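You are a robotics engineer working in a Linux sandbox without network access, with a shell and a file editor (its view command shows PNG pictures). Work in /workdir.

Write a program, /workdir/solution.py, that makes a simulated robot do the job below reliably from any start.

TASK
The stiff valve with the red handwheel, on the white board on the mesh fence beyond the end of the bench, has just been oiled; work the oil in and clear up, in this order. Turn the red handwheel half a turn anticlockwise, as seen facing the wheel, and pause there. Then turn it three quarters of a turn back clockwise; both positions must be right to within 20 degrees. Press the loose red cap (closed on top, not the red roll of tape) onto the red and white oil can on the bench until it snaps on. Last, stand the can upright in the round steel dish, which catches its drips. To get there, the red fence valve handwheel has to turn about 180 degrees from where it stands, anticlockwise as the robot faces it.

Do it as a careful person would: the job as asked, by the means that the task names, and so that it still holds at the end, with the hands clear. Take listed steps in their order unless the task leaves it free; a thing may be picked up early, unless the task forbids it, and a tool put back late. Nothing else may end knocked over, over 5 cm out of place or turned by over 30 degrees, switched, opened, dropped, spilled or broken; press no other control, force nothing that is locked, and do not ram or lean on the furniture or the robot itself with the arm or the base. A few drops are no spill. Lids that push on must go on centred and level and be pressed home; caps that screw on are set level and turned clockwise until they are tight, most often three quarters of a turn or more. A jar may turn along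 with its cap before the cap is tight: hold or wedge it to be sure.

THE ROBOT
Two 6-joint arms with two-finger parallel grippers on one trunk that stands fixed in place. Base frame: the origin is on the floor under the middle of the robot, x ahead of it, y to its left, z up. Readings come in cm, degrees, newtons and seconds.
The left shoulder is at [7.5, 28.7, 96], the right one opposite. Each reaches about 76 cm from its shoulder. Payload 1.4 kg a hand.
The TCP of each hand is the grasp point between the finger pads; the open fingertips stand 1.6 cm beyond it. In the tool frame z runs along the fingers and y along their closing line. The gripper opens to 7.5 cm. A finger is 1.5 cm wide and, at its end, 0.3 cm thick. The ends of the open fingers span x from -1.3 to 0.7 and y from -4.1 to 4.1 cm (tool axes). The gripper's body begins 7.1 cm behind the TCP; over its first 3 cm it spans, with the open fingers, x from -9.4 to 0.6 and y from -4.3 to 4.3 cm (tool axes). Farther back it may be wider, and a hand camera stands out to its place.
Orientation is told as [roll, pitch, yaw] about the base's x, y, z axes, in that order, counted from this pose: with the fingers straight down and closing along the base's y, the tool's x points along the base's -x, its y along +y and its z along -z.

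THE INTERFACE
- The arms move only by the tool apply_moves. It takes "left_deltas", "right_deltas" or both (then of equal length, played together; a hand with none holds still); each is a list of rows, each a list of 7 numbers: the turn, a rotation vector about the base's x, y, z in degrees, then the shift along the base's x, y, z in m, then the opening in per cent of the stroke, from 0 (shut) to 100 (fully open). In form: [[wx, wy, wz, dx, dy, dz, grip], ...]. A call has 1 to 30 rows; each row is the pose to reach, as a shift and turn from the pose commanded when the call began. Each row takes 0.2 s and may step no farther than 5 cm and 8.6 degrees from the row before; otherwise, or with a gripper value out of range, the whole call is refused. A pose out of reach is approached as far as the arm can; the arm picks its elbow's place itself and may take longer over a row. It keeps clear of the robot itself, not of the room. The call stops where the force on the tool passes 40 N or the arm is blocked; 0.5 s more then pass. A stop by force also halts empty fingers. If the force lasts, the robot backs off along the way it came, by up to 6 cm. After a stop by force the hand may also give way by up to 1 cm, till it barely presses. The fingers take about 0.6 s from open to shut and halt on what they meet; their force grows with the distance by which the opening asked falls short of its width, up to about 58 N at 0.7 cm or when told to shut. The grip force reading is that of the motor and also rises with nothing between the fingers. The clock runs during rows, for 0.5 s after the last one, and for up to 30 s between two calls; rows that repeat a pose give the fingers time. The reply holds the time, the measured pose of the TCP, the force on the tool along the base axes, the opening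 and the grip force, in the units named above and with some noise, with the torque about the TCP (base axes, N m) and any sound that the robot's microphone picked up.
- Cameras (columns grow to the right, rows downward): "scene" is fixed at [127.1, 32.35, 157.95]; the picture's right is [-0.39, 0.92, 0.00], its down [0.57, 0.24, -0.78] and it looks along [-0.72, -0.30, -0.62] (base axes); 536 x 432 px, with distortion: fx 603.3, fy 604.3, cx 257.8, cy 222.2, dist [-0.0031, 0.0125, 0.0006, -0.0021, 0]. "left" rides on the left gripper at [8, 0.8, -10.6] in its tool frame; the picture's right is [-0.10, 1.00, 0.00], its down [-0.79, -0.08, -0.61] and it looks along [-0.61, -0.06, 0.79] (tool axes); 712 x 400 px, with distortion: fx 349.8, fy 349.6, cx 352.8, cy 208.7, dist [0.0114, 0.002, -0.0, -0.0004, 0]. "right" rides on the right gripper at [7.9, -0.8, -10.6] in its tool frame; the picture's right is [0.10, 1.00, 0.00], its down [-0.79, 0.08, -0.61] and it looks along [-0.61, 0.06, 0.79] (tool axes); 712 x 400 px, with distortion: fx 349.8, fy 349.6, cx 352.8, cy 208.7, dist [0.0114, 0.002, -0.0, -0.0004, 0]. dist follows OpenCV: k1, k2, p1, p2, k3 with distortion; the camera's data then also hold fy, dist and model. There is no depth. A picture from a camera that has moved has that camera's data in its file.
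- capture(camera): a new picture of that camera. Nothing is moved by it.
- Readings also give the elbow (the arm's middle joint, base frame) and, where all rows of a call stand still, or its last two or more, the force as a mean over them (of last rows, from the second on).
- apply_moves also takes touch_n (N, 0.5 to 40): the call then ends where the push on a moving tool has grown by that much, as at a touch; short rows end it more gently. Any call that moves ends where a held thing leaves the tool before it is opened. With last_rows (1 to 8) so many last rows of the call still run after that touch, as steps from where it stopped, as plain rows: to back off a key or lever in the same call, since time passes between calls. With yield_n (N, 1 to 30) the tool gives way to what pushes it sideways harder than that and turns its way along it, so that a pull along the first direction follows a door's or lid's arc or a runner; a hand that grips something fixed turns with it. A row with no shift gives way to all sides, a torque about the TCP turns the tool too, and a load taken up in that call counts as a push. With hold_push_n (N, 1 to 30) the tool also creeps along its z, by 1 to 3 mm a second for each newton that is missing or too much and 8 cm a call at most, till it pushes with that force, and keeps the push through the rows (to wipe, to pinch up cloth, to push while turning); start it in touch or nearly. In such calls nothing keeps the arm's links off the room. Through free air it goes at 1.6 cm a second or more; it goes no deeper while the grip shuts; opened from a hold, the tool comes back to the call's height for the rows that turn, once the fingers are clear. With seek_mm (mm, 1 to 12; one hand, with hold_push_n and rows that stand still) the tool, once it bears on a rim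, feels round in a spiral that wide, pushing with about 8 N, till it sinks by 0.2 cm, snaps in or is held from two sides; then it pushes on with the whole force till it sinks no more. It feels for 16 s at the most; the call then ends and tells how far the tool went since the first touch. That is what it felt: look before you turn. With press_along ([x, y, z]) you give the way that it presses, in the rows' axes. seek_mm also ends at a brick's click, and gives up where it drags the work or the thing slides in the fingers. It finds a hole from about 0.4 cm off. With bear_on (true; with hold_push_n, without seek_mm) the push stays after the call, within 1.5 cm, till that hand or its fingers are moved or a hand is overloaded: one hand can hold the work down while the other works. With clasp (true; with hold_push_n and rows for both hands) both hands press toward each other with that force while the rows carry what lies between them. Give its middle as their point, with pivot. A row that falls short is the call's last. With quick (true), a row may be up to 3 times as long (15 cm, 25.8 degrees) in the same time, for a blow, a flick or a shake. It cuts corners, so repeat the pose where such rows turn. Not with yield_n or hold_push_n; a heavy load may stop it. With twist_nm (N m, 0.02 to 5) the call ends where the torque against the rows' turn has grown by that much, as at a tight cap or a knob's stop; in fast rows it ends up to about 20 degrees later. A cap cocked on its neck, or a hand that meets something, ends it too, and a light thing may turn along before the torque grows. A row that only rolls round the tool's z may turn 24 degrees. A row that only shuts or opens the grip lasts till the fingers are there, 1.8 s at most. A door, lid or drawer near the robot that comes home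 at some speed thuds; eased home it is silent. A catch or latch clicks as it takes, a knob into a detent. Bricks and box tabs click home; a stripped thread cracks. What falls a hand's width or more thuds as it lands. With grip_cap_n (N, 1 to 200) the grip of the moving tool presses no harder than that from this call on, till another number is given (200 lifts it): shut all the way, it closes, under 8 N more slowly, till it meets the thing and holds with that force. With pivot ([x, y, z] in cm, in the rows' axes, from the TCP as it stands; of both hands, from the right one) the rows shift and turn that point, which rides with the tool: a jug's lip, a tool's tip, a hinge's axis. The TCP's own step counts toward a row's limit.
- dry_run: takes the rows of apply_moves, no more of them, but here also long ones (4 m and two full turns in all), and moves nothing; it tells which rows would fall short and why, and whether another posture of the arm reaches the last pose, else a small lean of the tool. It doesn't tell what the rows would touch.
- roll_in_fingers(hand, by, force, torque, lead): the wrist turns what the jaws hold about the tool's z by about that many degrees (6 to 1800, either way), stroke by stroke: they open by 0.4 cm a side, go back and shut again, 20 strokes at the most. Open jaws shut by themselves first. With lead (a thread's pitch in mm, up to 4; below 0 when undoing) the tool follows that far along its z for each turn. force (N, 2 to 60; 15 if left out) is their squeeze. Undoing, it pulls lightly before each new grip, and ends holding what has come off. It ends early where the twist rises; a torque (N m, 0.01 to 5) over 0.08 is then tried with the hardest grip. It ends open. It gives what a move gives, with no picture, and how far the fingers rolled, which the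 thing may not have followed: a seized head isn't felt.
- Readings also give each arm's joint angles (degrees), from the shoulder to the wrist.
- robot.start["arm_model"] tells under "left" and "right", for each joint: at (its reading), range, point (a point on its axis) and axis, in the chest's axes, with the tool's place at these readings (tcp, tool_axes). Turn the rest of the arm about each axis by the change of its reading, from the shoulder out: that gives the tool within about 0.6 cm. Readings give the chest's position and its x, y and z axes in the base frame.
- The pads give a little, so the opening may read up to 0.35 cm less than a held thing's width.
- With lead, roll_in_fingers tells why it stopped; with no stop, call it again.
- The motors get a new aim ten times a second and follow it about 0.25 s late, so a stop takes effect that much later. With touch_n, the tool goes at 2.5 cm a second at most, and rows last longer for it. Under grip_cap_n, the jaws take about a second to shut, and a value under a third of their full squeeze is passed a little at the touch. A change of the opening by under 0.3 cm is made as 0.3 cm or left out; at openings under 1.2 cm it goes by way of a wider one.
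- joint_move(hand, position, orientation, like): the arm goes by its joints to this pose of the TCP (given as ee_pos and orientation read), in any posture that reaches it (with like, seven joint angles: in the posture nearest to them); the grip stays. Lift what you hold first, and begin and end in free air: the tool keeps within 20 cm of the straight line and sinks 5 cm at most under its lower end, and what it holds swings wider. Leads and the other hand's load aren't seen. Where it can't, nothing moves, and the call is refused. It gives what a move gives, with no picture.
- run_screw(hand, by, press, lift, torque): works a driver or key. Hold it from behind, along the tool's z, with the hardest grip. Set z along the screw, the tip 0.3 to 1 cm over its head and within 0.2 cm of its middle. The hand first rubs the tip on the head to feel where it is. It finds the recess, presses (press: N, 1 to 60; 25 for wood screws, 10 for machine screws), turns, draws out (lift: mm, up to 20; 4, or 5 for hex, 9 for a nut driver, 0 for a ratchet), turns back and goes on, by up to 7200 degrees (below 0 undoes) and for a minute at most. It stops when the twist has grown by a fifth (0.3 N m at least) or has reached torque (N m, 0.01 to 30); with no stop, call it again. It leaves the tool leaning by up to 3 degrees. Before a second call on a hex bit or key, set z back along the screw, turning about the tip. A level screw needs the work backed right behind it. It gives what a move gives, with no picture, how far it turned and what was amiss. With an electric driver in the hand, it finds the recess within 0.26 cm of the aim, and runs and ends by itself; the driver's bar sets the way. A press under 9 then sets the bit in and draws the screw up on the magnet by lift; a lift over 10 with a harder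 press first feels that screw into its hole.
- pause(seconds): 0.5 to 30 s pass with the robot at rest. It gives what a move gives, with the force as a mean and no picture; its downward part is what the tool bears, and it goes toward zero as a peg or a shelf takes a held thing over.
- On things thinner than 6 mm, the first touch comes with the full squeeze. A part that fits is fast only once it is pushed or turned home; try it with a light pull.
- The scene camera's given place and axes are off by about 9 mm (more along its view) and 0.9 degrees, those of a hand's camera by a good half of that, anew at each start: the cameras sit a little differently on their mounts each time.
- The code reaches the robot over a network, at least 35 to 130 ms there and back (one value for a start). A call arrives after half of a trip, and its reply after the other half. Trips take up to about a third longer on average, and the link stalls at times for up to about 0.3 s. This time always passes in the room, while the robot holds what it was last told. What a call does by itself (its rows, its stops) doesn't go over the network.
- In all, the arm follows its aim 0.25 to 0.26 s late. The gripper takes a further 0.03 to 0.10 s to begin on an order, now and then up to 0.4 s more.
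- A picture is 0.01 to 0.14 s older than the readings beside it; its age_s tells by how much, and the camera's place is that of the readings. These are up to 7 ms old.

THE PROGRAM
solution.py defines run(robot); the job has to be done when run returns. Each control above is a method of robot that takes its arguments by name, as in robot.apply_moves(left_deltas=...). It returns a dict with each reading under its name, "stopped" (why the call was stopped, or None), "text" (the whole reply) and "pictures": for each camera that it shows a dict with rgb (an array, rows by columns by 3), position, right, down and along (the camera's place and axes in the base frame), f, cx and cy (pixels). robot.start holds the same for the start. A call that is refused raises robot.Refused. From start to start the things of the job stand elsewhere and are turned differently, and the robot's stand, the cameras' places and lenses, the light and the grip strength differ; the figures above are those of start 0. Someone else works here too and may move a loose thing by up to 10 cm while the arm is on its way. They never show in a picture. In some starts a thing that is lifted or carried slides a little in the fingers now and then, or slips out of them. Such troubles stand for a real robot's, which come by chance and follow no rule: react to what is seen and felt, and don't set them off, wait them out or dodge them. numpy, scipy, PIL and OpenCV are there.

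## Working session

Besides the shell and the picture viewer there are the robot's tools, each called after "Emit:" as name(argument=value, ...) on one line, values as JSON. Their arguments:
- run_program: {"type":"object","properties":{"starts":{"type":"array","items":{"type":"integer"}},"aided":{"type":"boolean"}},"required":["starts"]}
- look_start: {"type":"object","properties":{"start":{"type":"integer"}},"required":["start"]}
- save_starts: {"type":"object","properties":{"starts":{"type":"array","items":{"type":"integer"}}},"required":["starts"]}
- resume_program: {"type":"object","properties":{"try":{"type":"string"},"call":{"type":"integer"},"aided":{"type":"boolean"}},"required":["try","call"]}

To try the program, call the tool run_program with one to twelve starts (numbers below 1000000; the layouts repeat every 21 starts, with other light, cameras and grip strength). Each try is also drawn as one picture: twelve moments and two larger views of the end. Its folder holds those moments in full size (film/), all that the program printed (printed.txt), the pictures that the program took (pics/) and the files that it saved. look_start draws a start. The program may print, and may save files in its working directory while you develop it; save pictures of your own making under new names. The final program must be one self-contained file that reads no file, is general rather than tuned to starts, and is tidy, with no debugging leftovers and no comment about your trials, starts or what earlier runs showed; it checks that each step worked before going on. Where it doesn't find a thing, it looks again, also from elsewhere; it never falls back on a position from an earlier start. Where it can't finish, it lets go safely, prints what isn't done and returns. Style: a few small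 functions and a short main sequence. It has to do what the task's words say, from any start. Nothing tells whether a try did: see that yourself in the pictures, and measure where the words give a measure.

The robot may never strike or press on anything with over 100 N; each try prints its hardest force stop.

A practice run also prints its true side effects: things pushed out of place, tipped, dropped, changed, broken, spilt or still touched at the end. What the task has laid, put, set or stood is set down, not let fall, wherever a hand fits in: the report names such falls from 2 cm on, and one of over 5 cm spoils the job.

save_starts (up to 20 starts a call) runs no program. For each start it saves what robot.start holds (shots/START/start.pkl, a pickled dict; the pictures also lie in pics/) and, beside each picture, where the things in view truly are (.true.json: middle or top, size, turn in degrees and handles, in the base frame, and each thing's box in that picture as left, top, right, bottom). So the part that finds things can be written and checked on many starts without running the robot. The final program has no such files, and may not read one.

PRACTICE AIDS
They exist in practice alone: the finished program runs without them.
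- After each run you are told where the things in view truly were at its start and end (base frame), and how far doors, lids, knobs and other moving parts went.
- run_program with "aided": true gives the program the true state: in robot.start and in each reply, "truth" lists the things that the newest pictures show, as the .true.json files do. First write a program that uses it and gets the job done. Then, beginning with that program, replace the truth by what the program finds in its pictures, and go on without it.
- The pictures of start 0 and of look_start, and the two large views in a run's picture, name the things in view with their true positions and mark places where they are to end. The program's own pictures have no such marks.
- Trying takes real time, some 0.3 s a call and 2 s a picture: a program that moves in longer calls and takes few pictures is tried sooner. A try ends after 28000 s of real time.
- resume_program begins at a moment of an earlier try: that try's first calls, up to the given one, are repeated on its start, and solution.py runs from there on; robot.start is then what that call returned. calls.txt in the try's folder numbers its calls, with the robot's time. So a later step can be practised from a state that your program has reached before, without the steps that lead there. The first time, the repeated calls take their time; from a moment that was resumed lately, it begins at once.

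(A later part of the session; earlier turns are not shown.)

```bash
cd /workdir; ls; ls dev tmp runs; cat dev/base.py; cat dev/vis.py
```

```text
dev
pics
runs
shots
solution.py
start0
tmp
dev:
base.py
e1.py
e2.py
e3.py
e4.py
e5.py
e6.py
mid.py
vis.py

runs:
002_start1
004_start18
005_start19
006_start19
007_start10
008_start10
008_start5
008_start8
009_start10
009_start8
010_start10

tmp:
all_left0.png
all_left1.png
all_right0.png
all_right1.png
all_scene0.png
all_scene1.png
k2.py
k3.py
kin.py
m.png
mont.py
summ.py
t1.py
t2.py
t3.py
t4.py
t5.py
t6.py
t7.py
import numpy as np, cv2, pickle
from scipy.optimize import least_squares
from scipy.spatial.transform import Rotation as Rot
np.set_printoptions(precision=2,suppress=True,linewidth=170)
UP=np.array([0.,0,1])
def unit(v): return np.asarray(v,float)/np.linalg.norm(v)
def turn(axis,deg): return Rot.from_rotvec(unit(axis)*np.radians(deg)).as_matrix()
def rotvec(R): return Rot.from_matrix(R).as_rotvec(degrees=True)
def leaning(heading,dip):
    """Tool axes with fingers along heading (deg about z), dip deg below the level, camera below."""
    return turn(UP,heading)@turn([0,1,0],dip-90)@np.diag([-1.,1,-1])
J=[0,1,3,4,5,6]
class Arm:
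    def __init__(s,robot,side):
        s.robot,s.side=robot,side
        m=robot.start['arm_model'][side]
        s.at=np.array(m['at'])[J]; s.lo,s.hi=np.array(m['range'])[J].T
        s.pt=np.array(m['point'])[J]; s.ax=np.array([unit(m['axis'][j]) for j in J])
        s.tcp=np.array(m['tcp']); s.axes=Rot.from_matrix(np.array(m['tool_axes']).T).as_matrix(); s.chest=np.array(robot.start['chest position'])
        s.read(robot.start); s.ap,s.aR=s.p,s.R; s.grip=100
    def read(s,r):
        s.r=r;g=lambda k:np.array(r[s.side+'_'+k],float)
        s.p=g('ee_pos'); s.R=Rot.from_euler('xyz',g('orientation'),degrees=True).as_matrix()@np.diag([-1.,1,-1])
        s.q=g('joint angles')[J]; s.force=g('contact_force'); s.torque=g('torque'); s.width=float(g('grip_width'))
        return r
    def fk(s,q):
        R=np.eye(3);t=s.chest.copy()
        for r,p in zip(Rot.from_rotvec(s.ax*np.radians(q-s.at)[:,None]).as_matrix(),s.pt):
            t=t+R@(p-r@p);R=R@r
        return R@s.tcp+t,R@s.axes
    def ik(s,p,R,q0=None):
        def f(q):
            pp,RR=s.fk(q); return np.r_[pp-p,rotvec(RR@R.T)/3]
        r=least_squares(f,np.clip(s.q if q0 is None else q0,s.lo+.01,s.hi-.01),bounds=(s.lo,s.hi),max_nfev=60)
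        return r.x,np.linalg.norm(r.fun)
    def play(s,poses,grip=None,**o):
        if grip is not None: s.grip=grip
        for i in range(0,len(poses),30):
            part=poses[i:i+30]
            rows=[[*map(float,rotvec(R@s.aR.T)),*map(float,(p-s.ap)/100),float(s.grip)] for p,R in part]
            r=s.read(s.robot.apply_moves(**{s.side+'_deltas':rows},**o))
            s.ap,s.aR=part[-1]
            if r['stopped']:
                print('STOP',r['stopped']); s.ap,s.aR=s.p,s.R; break
        return r
    def line(s,p,R=None,step=3,dstep=6,**o):
        R=s.aR if R is None else R; w=rotvec(R@s.aR.T)
        n=int(max(np.linalg.norm(p-s.ap)/step,np.linalg.norm(w)/dstep))+1
        return s.play([(s.ap+(p-s.ap)*t,Rot.from_rotvec(w*t,degrees=True).as_matrix()@s.aR) for t in np.arange(1,n+1)/n],**o)
    def swing(s,p,R,seed=None,**o):
        q0,_=s.ik(s.ap,s.aR); q1,e=s.ik(p,R,seed)
        print('swing',q1,'err %.2f'%e)
        for n in range(2,200):
            P=[(s.ap,s.aR)]+[s.fk(q0+(q1-q0)*t) for t in np.arange(1,n+1)/n]
            if all(np.linalg.norm(a[0]-b[0])<3.5 and np.linalg.norm(rotvec(a[1]@b[1].T))<7 for a,b in zip(P,P[1:])): break
        return s.play(P[1:],**o)
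    def show(s,tag=''):
        print(tag,'t %.1f'%s.r['time_s'],'p',s.p,'dp',s.p-s.ap,'dR',rotvec(s.R@s.aR.T),'F',s.force,'T',s.torque,'w',s.width,s.r[s.side+'_grip_force'],'q',s.q.round(0))
def snap(robot,cam,name):
    r=robot.capture(camera=cam)
    pickle.dump(r,open(name+'.pkl','wb'))
    return r
def truth(r,name):
    t=r['truth']
    for x in (t['things'] if isinstance(t,dict) else t):
        if name in x['name']: return x
class View:
    """A picture without distortion, with the camera's place and axes (columns: right, down, along)."""
    def __init__(s,pic):
        s.K=np.array([[pic['f'],0,pic['cx']],[0,pic.get('fy',pic['f']),pic['cy']],[0,0,1]])
        rgb=np.ascontiguousarray(pic['rgb'])
        maps=cv2.initUndistortRectifyMap(s.K,np.array(pic.get('dist',np.zeros(5)),float),None,s.K,rgb.shape[1::-1],cv2.CV_32FC1)
        s.rgb=cv2.remap(rgb,*maps,cv2.INTER_LINEAR,borderMode=cv2.BORDER_REPLICATE)
        s.grey=cv2.cvtColor(s.rgb,cv2.COLOR_RGB2GRAY)
        s.pos=np.array(pic['position'],float)
        s.R=Rot.from_matrix(np.c_[pic['right'],pic['down'],pic['along']]).as_matrix()
    def pixels(s,P):
        c=(P-s.pos)@s.R@s.K.T
        return c[...,:2]/np.maximum(c[...,2:],1e-3)
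    def rays(s,uv):
        uv=np.asarray(uv,float)
        return np.concatenate([uv,np.ones(uv.shape[:-1]+(1,))],-1)@np.linalg.inv(s.K).T@s.R.T

def level(view):
    seg=cv2.createLineSegmentDetector().detect((255*(view.grey/255)**.6).astype(np.uint8))[0].reshape(-1,2,2)
    length=np.linalg.norm(seg[:,0]-seg[:,1],axis=1)
    seg,length=seg[length>9],length[length>9]
    a,b=view.rays(seg[:,0]),view.rays(seg[:,1])
    m=np.cross(a,b); m/=np.linalg.norm(m,axis=1,keepdims=True)
    w=np.minimum(length,80)
    def refine(F,widths):
        for s in np.radians(widths):
            d=m@F; k=np.abs(d).argmin(1); e=d[np.arange(len(d)),k]
            A=np.cross(F.T[k],m); g=w*np.exp(-.5*(e/s)**2)
            H=A.T@(A*g[:,None])
            F=Rot.from_rotvec(np.linalg.solve(H+5*np.eye(3),-A.T@(g*e))).as_matrix()@F
        return g.sum(),F,np.linalg.eigvalsh(H)[0]
    res=[refine(turn(UP,h),[5,5,4,4,3,3,2,2,1.5,1.5,1,1,1]) for h in range(0,90,10)]
    res=[r for r in res if r[1][2,2]>np.cos(np.radians(13))]
    return max(res,key=lambda r:r[0])+(w.sum(),)

def tip_pixels(grey,guesses):
    """Topmost point of the dark finger that stands under each guessed pixel."""
    out=[]
    smooth=cv2.GaussianBlur(grey.astype(np.float32),(0,0),.7)
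    for (u,v),side in zip(np.round(guesses).astype(int),(-1,1)):
        box=smooth[v-40:v+75,u-60:u+60]
        finger=np.percentile(box[-20:],20)
        dark=(box<finger+.3*(np.median(box[:35])-finger)).astype(np.uint8)
        dark=cv2.morphologyEx(dark,cv2.MORPH_OPEN,cv2.getStructuringElement(cv2.MORPH_ELLIPSE,(5,5)))
        labels=cv2.connectedComponents(dark)[1]
        y,x=np.nonzero(labels==np.bincount(labels[-20:][dark[-20:]>0],minlength=2).argmax())
        out.append([u-60+x[y<y.min()+4].mean(),v-40+y.min()])
    return np.array(out)

TIPS=np.array([[.65,-3.88,1.5],[.65,3.88,1.5]])
def find_tcp(views,p,R):
    """The TCP in the camera's frame, from the open fingertips; views[-1] was taken at the tool pose p, R."""
    v=views[-1]; tips=p+TIPS@R.T
    seen=tip_pixels(np.max([x.grey for x in views],0),v.pixels(tips))
    fit=least_squares(lambda d:(v.pixels(tips+d)-seen).ravel(),np.zeros(3))
    return v.R.T@(p+fit.x-v.pos),fit.x,np.abs(fit.fun).max()
def straighten(v,p,tcp,room):
    sc,F,lam,tot=level(v)
    h=np.degrees(np.arctan2(F[1,0],F[0,0]));dR=turn(UP,room+90*np.round((h-room)/90))@F.T
    v.R=dR@v.R; v.pos=p-v.R@tcp
    return dR

BENCH=72.
CAP_R,CAP_H=3.3,4.6
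CAN_PROFILE=[(3.3,.5),(3.3,12.85),(3.22,13.25),(3.05,13.7),(2.8,14.1),(2.42,14.55),(1.97,14.88)]
def finger_corners(width,side):
    pts=np.array([(.75,0,1.55),(.75,.35,1.55),(-.3,0,1.6),(-1.4,0,.3),(.9,0,-6.5),(.9,2.2,-6.5),(-8,0,-6.5),(-8,2.2,-6.5),(-3,2.9,-4.5)])
    return (pts+[0,width/2,0])*[1,side,1]
def hand_mask(v,p,R,width):
    mask=np.zeros(v.grey.shape,np.uint8)
    rail=np.array([(x,y,z) for x in(.9,-5) for y in(-6,6) for z in(-6.2,-9)])
    for part in(finger_corners(width,-1),finger_corners(width,1),rail):
        cv2.fillConvexPoly(mask,cv2.convexHull(v.pixels(p+part@R.T).round().astype(np.int32)),1)
    return cv2.dilate(mask,np.ones((9,9)))>0

def sample(image,uv):
    flat=uv.reshape(-1,uv.shape[-2],2).astype(np.float32)
    out=np.concatenate([cv2.remap(image,flat[i:i+30000],None,cv2.INTER_LINEAR) for i in range(0,len(flat),30000)])
    return out.reshape(uv.shape[:-1]+image.shape[2:])
def redness(v):
    white=np.median(v.rgb[v.grey>np.median(v.grey)],0).astype(np.float32)
    r,g,b=(cv2.GaussianBlur(v.rgb.astype(np.float32),(0,0),.8)*white[1]/white).transpose(2,0,1)
    return (r-g-1.5*np.maximum(g-b,0))/(r+12)
def edge_map(v,blur,hidden):
    im=cv2.GaussianBlur(np.sqrt(v.rgb.astype(np.float32)+5),(0,0),blur)
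    gx,gy=cv2.Sobel(im,-1,1,0)/8,cv2.Sobel(im,-1,0,1)/8
    xx,yy,xy=(gx*gx).mean(2),(gy*gy).mean(2),(gx*gy).mean(2)
    norm=cv2.dilate(xx+yy,np.ones((int(2*blur)*2+1,)*2))+(.1/blur)**2
    return np.dstack([xx-yy,2*xy])/norm[...,None]*~hidden[...,None]

def limbs(profile,step,rho,hc):
    """(r, h, angle from the eye's side) of the outline points of a turned profile."""
    out=[]
    for (r0,h0),(r1,h1) in zip(profile,profile[1:]):
        n=int(np.hypot(r1-r0,h1-h0)/step)+1;t=(np.arange(n)+.5)/n
        r,h=r0+(r1-r0)*t,h0+(h1-h0)*t
        c=(r+(r0-r1)/(h1-h0)*(h-hc))/rho
        a=np.arccos(np.clip(c,-1,1))
        for s in(-1,1): out.append(np.stack(np.broadcast_arrays(r,h,s*a,r1-r0,h1-h0,0.,np.abs(c)<1),-1))
    return out
def ring(r,h,span,n,rho):
    a=np.radians(np.linspace(-span,span,n))+0*rho
    return [np.stack(np.broadcast_arrays(r,h,a,0.,0.,1.,1.),-1)]
def can_lines(rho,hc,low=0):
    body=limbs([(3.3,max(low,.5)),(3.3,12.85)],1.,rho,hc)
    foot=ring(3.27,.05,70,9,rho) if low==0 else []
    return body+foot+limbs(CAN_PROFILE[1:],.4,rho,hc)+ring(3.3,12.85,70,17,rho)+limbs([(1.68,14.95),(1.68,15.2)],.15,rho,hc)+limbs([(.8,15.3),(.8,16.1)],.3,rho,hc)
def dish_lines(rho,hc):
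    return ring(7.35,4.15,175,36,rho)
def shape_pixels(v,lines,feet):
    to=v.pos-feet
    rho=np.linalg.norm(to[:,:2],axis=1)[:,None]
    r,h,a,dr,dh,da,w=np.moveaxis(np.concatenate(lines(rho,to[:,2:]),1),-1,0)
    a=a+np.arctan2(to[:,1],to[:,0])[:,None];c,s=np.cos(a),np.sin(a)
    P=feet[:,None]+np.stack([r*c,r*s,h],-1)
    uv=v.pixels(P);t=v.pixels(P+.01*np.stack([dr*c-da*s,dr*s+da*c,dh],-1))-uv
    return uv,2*np.arctan2(t[...,1],t[...,0]),w
def shape_score(v,edges,lines,feet):
    uv,a,w=shape_pixels(v,lines,feet)
    e=sample(edges,uv)
    return -((e[...,0]*np.cos(a)+e[...,1]*np.sin(a))*w).sum(1)/w.sum(1)
def grid(mid,half,step):
    return np.stack(np.meshgrid(*[m+np.arange(-int(h/step),int(h/step)+1)*step for m,h in zip(mid,half)]),-1).reshape(-1,3)
def red_foot(v,feet):
    uv=shape_pixels(v,lambda rho,hc:ring(3.3,.4,50,7,rho),feet)[0]
    return (sample(cv2.dilate(redness(v),np.ones((3,3))),uv)>.25).mean(1)

def red_blobs(v,hidden,least=60):
    red=((redness(v)>.25)&~hidden).astype(np.uint8)
    red=cv2.morphologyEx(red,cv2.MORPH_OPEN,np.ones((3,3)))
    n,labels,stats,_=cv2.connectedComponentsWithStats(red)
    return [labels==i for i in range(1,n) if stats[i,4]>=least]
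def blob_edge(v,blob,hidden):
    """Sub-pixel points of the blob's outer edge, where it is neither hidden nor cut off."""
    pts=max(cv2.findContours(blob.astype(np.uint8),cv2.RETR_EXTERNAL,cv2.CHAIN_APPROX_NONE)[0],key=len)[:,0].astype(float)
    t=np.roll(pts,-3,0)-np.roll(pts,3,0);n=np.c_[-t[:,1],t[:,0]]/(np.linalg.norm(t,axis=1)[:,None]+1e-6)
    steps=np.arange(-3.5,3.6,.25)
    uv=pts[:,None]+n[:,None]*steps[:,None]
    free=sample((~hidden).astype(np.float32),uv).min(1)>.99
    colours=sample(cv2.GaussianBlur((v.rgb.astype(np.float32)/64)**2.2,(0,0),.7),uv)
    slope=np.linalg.norm(colours[:,4:]-colours[:,:-4],axis=2)**4+1e-15
    return (pts+n*((slope*steps[2:-2]).sum(1)/slope.sum(1))[:,None])[free]
_A=np.linspace(0,2*np.pi,48,endpoint=False)
CAP_POINTS=np.vstack([np.c_[r*np.cos(_A),r*np.sin(_A),h-CAP_H/2+0*_A] for r,h in[(3.3,0),(3.3,4.25),(3.2,4.48),(2.95,4.57)]])
def cap_hull(v,mid,axes):
    uv=v.pixels(mid+CAP_POINTS@axes.T)
    return uv[cv2.convexHull(uv.astype(np.float32),returnPoints=False)[:,0]]
def hull_distance(hull,pts):
    t=np.roll(hull,-1,0)-hull;n=np.c_[t[:,1],-t[:,0]]/(np.linalg.norm(t,axis=1)[:,None]+1e-9)
    return (pts@n.T-(hull*n).sum(1)).max(1)
def overlap(hull,blob,hidden):
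    drawn=np.zeros(blob.shape,np.uint8);cv2.fillConvexPoly(drawn,(hull*16).round().astype(np.int32),1,shift=4)
    drawn=(drawn>0)&~hidden
    return (drawn&blob).sum()/(drawn|blob).sum(),(drawn&blob).sum()/max(cv2.contourArea(hull.astype(np.float32)),1)
def on_plane(v,uv,point,normal):
    d=v.rays(uv);return v.pos+d*(((point-v.pos)@normal)/(d@normal))[...,None]
def caps_on_bench(v,hidden):
    out=[]
    for blob in red_blobs(v,hidden,120):
        mid=on_plane(v,np.argwhere(blob).mean(0)[::-1],UP*(BENCH+CAP_H/2),UP)
        pts=blob_edge(v,blob,hidden)
        if len(pts)<20 or (mid-v.pos)@v.R[:,2]<5 or np.linalg.norm(mid[:2])>120: continue
        f=least_squares(lambda x:hull_distance(cap_hull(v,mid+[*x,0],np.eye(3)),pts),[0.,0.],loss='cauchy',diff_step=None,max_nfev=30)
        mid=mid+[*f.x,0]
        out.append((*overlap(cap_hull(v,mid,np.eye(3)),blob,hidden),mid))
    return sorted(out,key=lambda c:-c[0])

def fit_cap(v,hidden,mid,axes=np.eye(3),loose=False):
    """Middle and axes of the cap near mid; with loose, its tilt is fitted too."""
    drawn=np.zeros(hidden.shape,np.uint8);cv2.fillConvexPoly(drawn,cap_hull(v,mid,axes).round().astype(np.int32),1)
    blobs=red_blobs(v,hidden,150)
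    if not blobs: return None
    blob=max(blobs,key=lambda b:(b&(drawn>0)).sum())
    if not (blob&(drawn>0)).any(): return None
    pts=blob_edge(v,blob,hidden|border(v))[::2]
    if len(pts)<20: return None
    def pose(x): return mid+x[:3],(axes@Rot.from_rotvec([*x[3:],0],degrees=True).as_matrix() if loose else axes)
    x=np.zeros(5 if loose else 3)
    for scale in(10,3,1):
        x=least_squares(lambda x:np.r_[hull_distance(cap_hull(v,*pose(x)),pts),x[:3]*.3,x[3:]*.2],x,loss='cauchy',f_scale=scale,max_nfev=25).x
    hull=cap_hull(v,*pose(x));d=hull_distance(hull,pts)
    return (*pose(x),(np.abs(d)<1.5).mean(),overlap(hull,blob,hidden)[0],pts,hull)
def border(v):
    m=np.ones(v.grey.shape,bool);m[4:-4,4:-4]=False;return m
def fit_shape(v,hidden,lines,foot,half):
    px=v.K[0,0]/np.linalg.norm(foot+[0,0,12]-v.pos)
    for blur,h,step in((3,half,4/px),(1.5,[8/px]*3,1.6/px),(1,[2.4/px]*3,.6/px)):
        G=grid(foot,h,step);sc=shape_score(v,edge_map(v,blur,hidden),lines,G);foot=G[sc.argmax()]
    return foot,sc.max()
def draw(v,hidden=None,pts=(),hulls=(),marks=()):
    im=(255*(v.rgb[...,::-1]/255)**.6).astype(np.uint8).copy()
    if hidden is not None: cv2.drawContours(im,cv2.findContours(hidden.astype(np.uint8),cv2.RETR_LIST,cv2.CHAIN_APPROX_NONE)[0],-1,(255,128,0),1)
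    for h in hulls: cv2.polylines(im,[(h*16).round().astype(np.int32)],True,(0,255,0),1,cv2.LINE_AA,4)
    for q in pts: cv2.circle(im,tuple((q*16).round().astype(int)),12,(0,255,255),-1,cv2.LINE_AA,4)
    for q in marks: cv2.circle(im,tuple((q*16).round().astype(int)),20,(0,255,0),-1,cv2.LINE_AA,4)
    return im
```

```bash
cd /workdir; cat dev/mid.py; cat dev/e6.py; cat runs/010_start10/printed.txt | head -80; ls runs/010_start10 runs/010_start10/film
```

```text
NUM=[0]
def look(arm,tag=''):
    pic=arm.robot.capture(camera=arm.side)['pictures'][arm.side]
    v=View(pic);dR=straighten(v,arm.p,arm.tcp_cam,45);v.tool=dR@arm.R;v.p=arm.p;v.dR=dR
    v.hidden=hand_mask(v,v.p,v.tool,arm.width);v.name='%02d_%s_%s'%(NUM[0],arm.side[0],tag);NUM[0]+=1
    pickle.dump(dict(pic=pic,p=arm.p,R=arm.R,tcp=arm.tcp_cam,width=arm.width),open(v.name+'.pkl','wb'))
    arm.dR=dR
    return v
def reach(arm,p,R,tol=.15,tries=5,step=2):
    """R is the true orientation wanted."""
    R=arm.dR.T@R
    arm.line(p,R,step=step)
    for i in range(tries):
        e=p-arm.p;w=rotvec(R@arm.R.T)
        if np.linalg.norm(e)<tol and np.linalg.norm(w)<1: break
        arm.play([(arm.ap+.8*e,Rot.from_rotvec(.7*w,degrees=True).as_matrix()@arm.aR)])
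    print('   reach',i,(p-arm.p),rotvec(R@arm.R.T))
def seecap(v,mid,axes=np.eye(3),loose=False):
    a=fit_cap(v,v.hidden,mid,axes,loose)
    print(v.name,'cap',a[0],'rel',a[0]-v.p,'tilt',rotvec(a[1]),'%.2f %.2f'%a[2:4],'dR',rotvec(v.dR));v.marks=getattr(v,'marks',())
    cv2.imwrite(v.name+'.png',draw(v,v.hidden,a[4],[a[5]],v.marks));return a
def seecan(v,foot,half=1.2):
    L=lambda rho,hc:can_lines(rho,hc,8)
    hid=v.hidden|(cv2.dilate((redness(v)>.25).astype(np.uint8),np.ones((7,7)))>0)
    f,sc=fit_shape(v,hid,L,foot,[half]*3);print(v.name,'can',f,'%.2f'%sc)
    uv,_,w=shape_pixels(v,L,f[None]);v.marks=uv[w>0]
    cv2.imwrite(v.name+'.png',draw(v,v.hidden,marks=v.marks));return f
def run(robot):
    L=Arm(robot,'left')
    w=np.array(truth(robot.start,'handwheel')['centre']); cap=w+[25.6,39.8,5.9]
    can=np.array(truth(robot.start,'oil can')['centre'])-[0,0,8.1]
    hd=lambda p:np.degrees(np.arctan2(p[1]-30,p[0]-6))
    h=hd(cap);f=turn(UP,h)@[1,0,0];R=leaning(h,42)
    vs=[View(robot.start['pictures']['left'])]
    L.swing(np.array([40,24,106.]),leaning(-8,85));vs.append(View(robot.capture(camera='left')['pictures']['left']))
    L.tcp_cam,d,e=find_tcp(vs,L.p,L.R);print(L.tcp_cam,d,e)
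    v=look(L,'survey')
    L.swing(cap-5*f+22*UP,leaning(h,48))
    reach(L,cap-4*f+4*UP,R,.4);a=seecap(look(L),cap);cap=a[0]
    reach(L,cap-3*f+1.2*UP,R);a=seecap(look(L),cap);cap=a[0]
    reach(L,cap+1.0*UP,R);a=seecap(look(L),cap);cap=a[0]
    L.play([(L.ap,L.aR)]*7,grip=0,grip_cap_n=40);L.show('gripped')
    a=seecap(look(L),cap,loose=True)
    L.line(L.ap+19*UP);L.show('lifted')
    v=look(L);a=seecap(v,L.p-UP,loose=True);inhand=v.tool.T@(a[0]-v.p)
    h=hd(can);f=turn(UP,h)@[1,0,0];R=leaning(h,42)
    L.line(can+22*UP-R@inhand,leaning(h,60));v=look(L);can=seecan(v,can,1.5);a=seecap(v,v.p+v.tool@inhand,v.tool@R.T,loose=True)
    for z in (19.3,18,16.8,16):
        reach(L,can+z*UP-R@inhand,R);L.show()
        v=look(L);c=seecan(v,can,.8);a=seecap(v,v.p+v.tool@inhand,loose=True);inhand=v.tool.T@(a[0]-v.p)
        print('  cap-can',a[0]-c);can=c
    for k in range(8):
        r=L.line(L.ap-.6*UP,step=.3);L.show('press');print([l for l in r['text'].split('\n') if 'sound' in l or 'click' in l])
        v=look(L);c=seecan(v,can,.8);a=seecap(v,v.p+v.tool@inhand,loose=True);print('  cap-can',a[0]-c)
        if r['stopped'] or L.force[2]>28 or 'click' in r['text']: print(r['text']);break
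    snap(robot,'scene','sc')
    L.line(L.p+3*UP,step=1);L.show('lift')
    v=look(L);c=seecan(v,can+UP*1.5,1.8);a=seecap(v,v.p+v.tool@inhand,loose=True);print('  cap-can',a[0]-c)
    L.line(L.ap-3*UP,step=1);L.play([(L.ap,L.aR)]*4,grip=100);L.line(L.ap-6*R[:,2])
swing [ 9.85 20.55 62.65 88.   90.15  1.84] err 1.55
[-0.12 -0.62 12.85] [-0.52 -0.   -0.07] 0.28772751069800506
swing [19.57 47.22 49.31 41.47 90.   -0.  ] err 0.00
   reach 1 [-0.1   0.01 -0.26] [-0.13  0.55  0.15]
01_l_ cap [66.91  8.28 75.01] rel [ 4.08 -1.55 -3.55] tilt [0. 0. 0.] 0.88 0.96 dR [1.99 1.63 1.14]
   reach 1 [ 0.01  0.07 -0.13] [-0.05  0.12 -0.07]
02_l_ cap [66.96  8.15 75.05] rel [ 2.89 -1.07 -1.29] tilt [0. 0. 0.] 0.73 0.94 dR [1.9  1.63 0.89]
   reach 4 [ 0.08 -0.01  0.09] [ 0.    0.03 -0.02]
03_l_ cap [66.69  8.15 75.16] rel [-0.19 -0.01 -0.8 ] tilt [0. 0. 0.] 0.86 0.96 dR [1.88 1.74 0.92]
gripped t 16.1 p [66.86  8.25 75.8 ] dp [0.15 0.03 0.72] dR [ 0.03 -0.68 -0.05] F [-4.6  0.6  0.7] T [-0.02 -0.02  0.01] w 6.49 35.4 q [19. 68. 62.  0. 89.  0.]
04_l_ cap [66.96  8.21 75.17] rel [ 0.1  -0.04 -0.63] tilt [-1.61 -2.14  0.  ] 0.92 0.97 dR [1.96 1.76 1.13]
lifted t 18.2 p [66.95  8.38 94.49] dp [0.24 0.16 0.41] dR [-0.03 -0.66 -0.02] F [-4.6  2.  -1.7] T [-0.04 -0.11  0.04] w 6.49 36.1 q [19. 57. 40. 33. 88.  0.]
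05_l_ cap [66.92  8.37 93.85] rel [-0.03 -0.01 -0.64] tilt [-0.25 -0.3   0.  ] 0.95 0.98 dR [2.06 1.67 1.01]
06_l_ can [49.29 20.74 71.6 ] 0.30
06_l_ cap [49.11 20.67 93.93] rel [-0.2   0.04 -0.61] tilt [ 6.11 18.98  0.67] 0.95 0.98 dR [3.05 2.39 0.47]
   reach 1 [ 0.03 -0.01  0.09] [-0.06 -0.32  0.06]
 t 23.0 p [49.28 20.77 91.45] dp [-0.07 -0.12 -0.28] dR [ 0.36  0.92 -0.1 ] F [ 4.6 -2.2  0.5] T [0.13 0.1  0.05] w 6.49 35.7 q [ 11.   9. 123.  -3.  87.   1.]
07_l_ can [49.43 20.54 72.28] 0.20
07_l_ cap [49.32 20.71 90.8 ] rel [ 0.04 -0.06 -0.65] tilt [-2.17 -1.35  0.  ] 0.99 0.98 dR [1.46 1.74 1.17]
  cap-can [-0.11  0.17 18.52]
   reach 4 [-0.   -0.01  0.05] [-0.03 -0.1  -0.1 ]
 t 27.8 p [49.4  20.59 90.88] dp [ 0.04 -0.04  0.28] dR [-0.14  0.21  0.37] F [ 1.9 -0.2  1.9] T [-0.03  0.08  0.05] w 6.49 35.6 q [ 12.  10. 122.  -3.  88.  -0.]
08_l_ can [49.4  20.44 72.2 ] 0.22
08_l_ cap [49.34 20.56 89.95] rel [-0.06 -0.03 -0.93] tilt [-1.75 -7.11  0.  ] 0.57 0.95 dR [1.6  1.87 0.96]
  cap-can [-0.06  0.12 17.74]
   reach 1 [ 0.08  0.06 -0.07] [-0.1   0.16  0.22]
 t 29.8 p [49.37 20.41 90.01] dp [0.03 0.02 0.44] dR [ 0.12 -0.27 -0.36] F [1.3 0.4 2.2] T [ 0.01  0.03 -0.08] w 6.49 35.4 q [ 12.  11. 124.  -5.  88.  -0.]
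09_l_ can [49.41 20.31 72.26] 0.34
09_l_ cap [49.42 20.36 89.31] rel [ 0.05 -0.05 -0.7 ] tilt [-0.97 -2.3   0.  ] 0.88 0.98 dR [1.65 1.94 0.88]
  cap-can [ 0.01  0.05 17.05]
   reach 1 [ 0.07 -0.09 -0.08] [-0.11  0.29 -0.  ]
 t 31.6 p [49.29 20.45 89.04] dp [0.01 0.12 0.39] dR [ 0.21 -0.36 -0.21] F [0.5 1.2 2.1] T [ 0.02  0.1  -0.02] w 6.49 35.5 q [ 12.  12. 125.  -8.  88.   0.]
10_l_ can [49.33 20.36 72.31] 0.30
10_l_ cap [49.33 20.41 88.39] rel [ 0.04 -0.04 -0.65] tilt [-0.82 -1.48  0.  ] 0.98 0.98 dR [1.42 1.73 0.97]
  cap-can [-0.    0.05 16.07]
press t 32.9 p [49.44 20.38 89.02] dp [0.16 0.05 0.97] dR [ 0.15 -0.96 -0.13] F [-0.9  0.1  5.7] T [ 0.07  0.26 -0.06] w 6.49 35.9 q [ 12.  13. 126.  -9.  88.   0.]
[]
11_l_ can [49.4  20.31 72.42] 0.27
11_l_ cap [49.41 20.37 88.38] rel [-0.03 -0.01 -0.64] tilt [-0.41 -0.81  0.  ] 0.93 0.98 dR [1.57 1.81 1.1 ]
  cap-can [ 0.01  0.06 15.97]
press t 34.2 p [49.72 20.36 88.85] dp [0.44 0.03 1.4 ] dR [-0.07 -1.73 -0.2 ] F [-3.1  1.8  6.3] T [ 0.05  0.22 -0.02] w 6.46 35.0 q [ 12.  13. 126. -11.  88.   0.]
[]
12_l_ can [49.45 20.36 72.55] 0.29
12_l_ cap [49.7  20.34 88.22] rel [-0.02 -0.02 -0.63] tilt [0.26 2.05 0.  ] 0.99 0.98 dR [1.47 1.74 1.19]
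  cap-can [ 0.25 -0.03 15.66]
press t 35.4 p [50.3  20.2  88.92] dp [ 1.02 -0.13  2.07] dR [-0.51 -3.27 -0.16] F [-2.7  1.3  5.7] T [0.09 0.27 0.04] w 6.46 35.4 q [ 12.  14. 126. -13.  88.   0.]
[]
13_l_ can [49.95 20.21 72.8 ] 0.19
13_l_ cap [50.29 20.17 88.3 ] rel [-0.01 -0.03 -0.62] tilt [0.63 3.58 0.  ] 0.98 0.98 dR [1.47 1.67 1.38]
  cap-can [ 0.34 -0.04 15.5 ]
press t 36.6 p [50.79 20.12 88.96] dp [ 1.51 -0.21  2.71] dR [-0.81 -4.74 -0.16] F [-2.2  0.3  8.2] T [0.12 0.27 0.02] w 6.46 34.9 q [ 12.  14. 126. -16.  88.   0.]
[]
14_l_ can [50.39 20.18 73.  ] 0.16
14_l_ cap [50.8  20.09 88.35] rel [ 0.01 -0.03 -0.61] tilt [1.2  5.08 0.  ] 0.98 0.98 dR [1.41 1.68 1.44]
  cap-can [ 0.41 -0.09 15.34]
press t 37.9 p [51.23 19.97 88.97] dp [ 1.95 -0.36  3.32] dR [-1.13 -6.01 -0.13] F [-1.6  1.3  7.2] T [0.08 0.26 0.04] w 6.46 35.1 q [ 12.  15. 127. -18.  88.   0.]
[]
15_l_ can [50.2  20.27 71.91] 0.11
15_l_ cap [51.23 19.94 88.37] rel [ 0.   -0.03 -0.6 ] tilt [1.61 6.63 0.  ] 0.88 0.98 dR [1.38 1.65 1.38]
  cap-can [ 1.04 -0.32 16.46]
press t 39.1 p [51.59 19.93 88.98] dp [ 2.31 -0.4   3.93] dR [-1.49 -7.56 -0.11] F [-0.3  0.5  9.1] T [ 0.08  0.24 -0.01] w 6.46 34.7 q [ 12.  16. 127. -21.  88.   0.]
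[]
16_l_ can [50.38 20.32 72.02] 0.12
16_l_ cap [51.6  19.91 88.35] rel [ 0.01 -0.02 -0.63] tilt [2.13 8.77 0.  ] 0.91 0.97 dR [1.43 1.68 1.22]
  cap-can [ 1.22 -0.41 16.32]
press t 40.4 p [52.06 19.75 88.98] dp [ 2.78 -0.58  4.53] dR [-1.75 -8.84 -0.11] F [-1.1  1.2  9.4] T [0.11 0.25 0.03] w 6.46 34.0 q [ 12.  16. 127. -23.  88.   0.]
[]
17_l_ can [49.47 20.95 72.9 ] 0.13
17_l_ cap [52.07 19.73 88.35] rel [ 0.01 -0.02 -0.63] tilt [ 2.62 10.55  0.  ] 0.86 0.97 dR [1.34 1.67 1.5 ]
  cap-can [ 2.61 -1.23 15.45]
press t 41.7 p [52.48 19.69 88.95] dp [ 3.2  -0.64  5.1 ] dR [ -2.05 -10.1   -0.1 ] F [-2.   0.5  9.4] T [0.11 0.3  0.01] w 6.46 34.2 q [ 12.  17. 128. -26.  88.   0.]
[]
18_l_ can [49.78 20.93 72.62] 0.11
18_l_ cap [52.67 19.53 88.52] rel [ 0.19 -0.16 -0.43] tilt [1.95 8.29 0.  ] 0.68 0.95 dR [1.27 1.65 1.67]
  cap-can [ 2.88 -1.39 15.91]
lift t 44.4 p [52.16 19.81 91.02] dp [-0.32  0.12 -0.93] dR [ 0.3   1.05 -0.24] F [-0.8 -0.2 -3.8] T [ 0.01 -0.06 -0.02] w 6.46 33.5 q [ 12.  16. 114.   0.  88.   0.]
19_l_ can [50.43 20.29 72.06] 0.16
19_l_ cap [51.85 19.86 90.6 ] rel [-0.31  0.05 -0.42] tilt [ 4.01 17.36  0.  ] 0.69 0.96 dR [1.66 1.93 0.93]
  cap-can [ 1.43 -0.43 18.54]
runs/010_start10:
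00_l_survey.pkl
01_l_.pkl
01_l_.png
02_l_.pkl
02_l_.png
03_l_.pkl
03_l_.png
04_l_.pkl
04_l_.png
05_l_.pkl
05_l_.png
06_l_.pkl
06_l_.png
07_l_.pkl
07_l_.png
08_l_.pkl
08_l_.png
09_l_.pkl
09_l_.png
10_l_.pkl
10_l_.png
11_l_.pkl
11_l_.png
12_l_.pkl
12_l_.png
13_l_.pkl
13_l_.png
14_l_.pkl
14_l_.png
15_l_.pkl
15_l_.png
16_l_.pkl
16_l_.png
17_l_.pkl
17_l_.png
18_l_.pkl
18_l_.png
19_l_.pkl
19_l_.png
calls.txt
film
film.png
pics
printed.txt
sc.pkl
solution.py

runs/010_start10/film:
00_0s.png
01_7s.png
02_12s.png
03_18s.png
04_24s.png
05_29s.png
06_29s.png
07_34s.png
08_39s.png
09_42s.png
10_48s.png
11_49s.png
```

```bash
cd /workdir; cat tmp/mont.py; python tmp/mont.py tmp/m.png 3 0.9 runs/010_start10/{06,07,09,10,11,12,13,15,17}_l_.png; tail -20 runs/010_start10/printed.txt; ls runs/010_start10/pics | head -50
```

```text
import sys,pickle,cv2,numpy as np
def load(f):
    if f.endswith('.pkl'):
        r=pickle.load(open(f,'rb')); return list(r['pictures'].values())[0]['rgb'][...,::-1].copy()
    return cv2.imread(f)
out,n,sc=sys.argv[1],int(sys.argv[2]),float(sys.argv[3])
ims=[]
for f in sys.argv[4:]:
    im=cv2.resize(load(f),None,fx=sc,fy=sc,interpolation=cv2.INTER_AREA if sc<1 else cv2.INTER_CUBIC); cv2.putText(im,f.split('/')[-1][:-4],(4,14),0,.5,(0,255,255),1); ims.append(im)
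H=max(i.shape[0] for i in ims);W=max(i.shape[1] for i in ims)
C=np.zeros((H*((len(ims)+n-1)//n),W*n,3),np.uint8)
for k,i in enumerate(ims): C[k//n*H:k//n*H+i.shape[0],k%n*W:k%n*W+i.shape[1]]=i
cv2.imwrite(out,C)
  cap-can [ 1.04 -0.32 16.46]
press t 39.1 p [51.59 19.93 88.98] dp [ 2.31 -0.4   3.93] dR [-1.49 -7.56 -0.11] F [-0.3  0.5  9.1] T [ 0.08  0.24 -0.01] w 6.46 34.7 q [ 12.  16. 127. -21.  88.   0.]
[]
16_l_ can [50.38 20.32 72.02] 0.12
16_l_ cap [51.6  19.91 88.35] rel [ 0.01 -0.02 -0.63] tilt [2.13 8.77 0.  ] 0.91 0.97 dR [1.43 1.68 1.22]
  cap-can [ 1.22 -0.41 16.32]
press t 40.4 p [52.06 19.75 88.98] dp [ 2.78 -0.58  4.53] dR [-1.75 -8.84 -0.11] F [-1.1  1.2  9.4] T [0.11 0.25 0.03] w 6.46 34.0 q [ 12.  16. 127. -23.  88.   0.]
[]
17_l_ can [49.47 20.95 72.9 ] 0.13
17_l_ cap [52.07 19.73 88.35] rel [ 0.01 -0.02 -0.63] tilt [ 2.62 10.55  0.  ] 0.86 0.97 dR [1.34 1.67 1.5 ]
  cap-can [ 2.61 -1.23 15.45]
press t 41.7 p [52.48 19.69 88.95] dp [ 3.2  -0.64  5.1 ] dR [ -2.05 -10.1   -0.1 ] F [-2.   0.5  9.4] T [0.11 0.3  0.01] w 6.46 34.2 q [ 12.  17. 128. -26.  88.   0.]
[]
18_l_ can [49.78 20.93 72.62] 0.11
18_l_ cap [52.67 19.53 88.52] rel [ 0.19 -0.16 -0.43] tilt [1.95 8.29 0.  ] 0.68 0.95 dR [1.27 1.65 1.67]
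  cap-can [ 2.88 -1.39 15.91]
lift t 44.4 p [52.16 19.81 91.02] dp [-0.32  0.12 -0.93] dR [ 0.3   1.05 -0.24] F [-0.8 -0.2 -3.8] T [ 0.01 -0.06 -0.02] w 6.46 33.5 q [ 12.  16. 114.   0.  88.   0.]
19_l_ can [50.43 20.29 72.06] 0.16
19_l_ cap [51.85 19.86 90.6 ] rel [-0.31  0.05 -0.42] tilt [ 4.01 17.36  0.  ] 0.69 0.96 dR [1.66 1.93 0.93]
  cap-can [ 1.43 -0.43 18.54]
000_left.json
000_left.png
000_right.json
000_right.png
000_scene.json
000_scene.png
002_left.json
002_left.png
003_left.json
003_left.png
008_left.json
008_left.png
011_left.json
011_left.png
018_left.json
018_left.png
020_left.json
020_left.png
023_left.json
023_left.png
025_left.json
025_left.png
028_left.json
028_left.png
036_left.json
036_left.png
040_left.json
040_left.png
043_left.json
043_left.png
045_left.json
045_left.png
048_left.json
048_left.png
050_left.json
050_left.png
052_left.json
052_left.png
054_left.json
054_left.png
056_left.json
056_left.png
059_left.json
059_left.png
061_left.json
061_left.png
062_scene.json
062_scene.png
064_left.json
064_left.png
```

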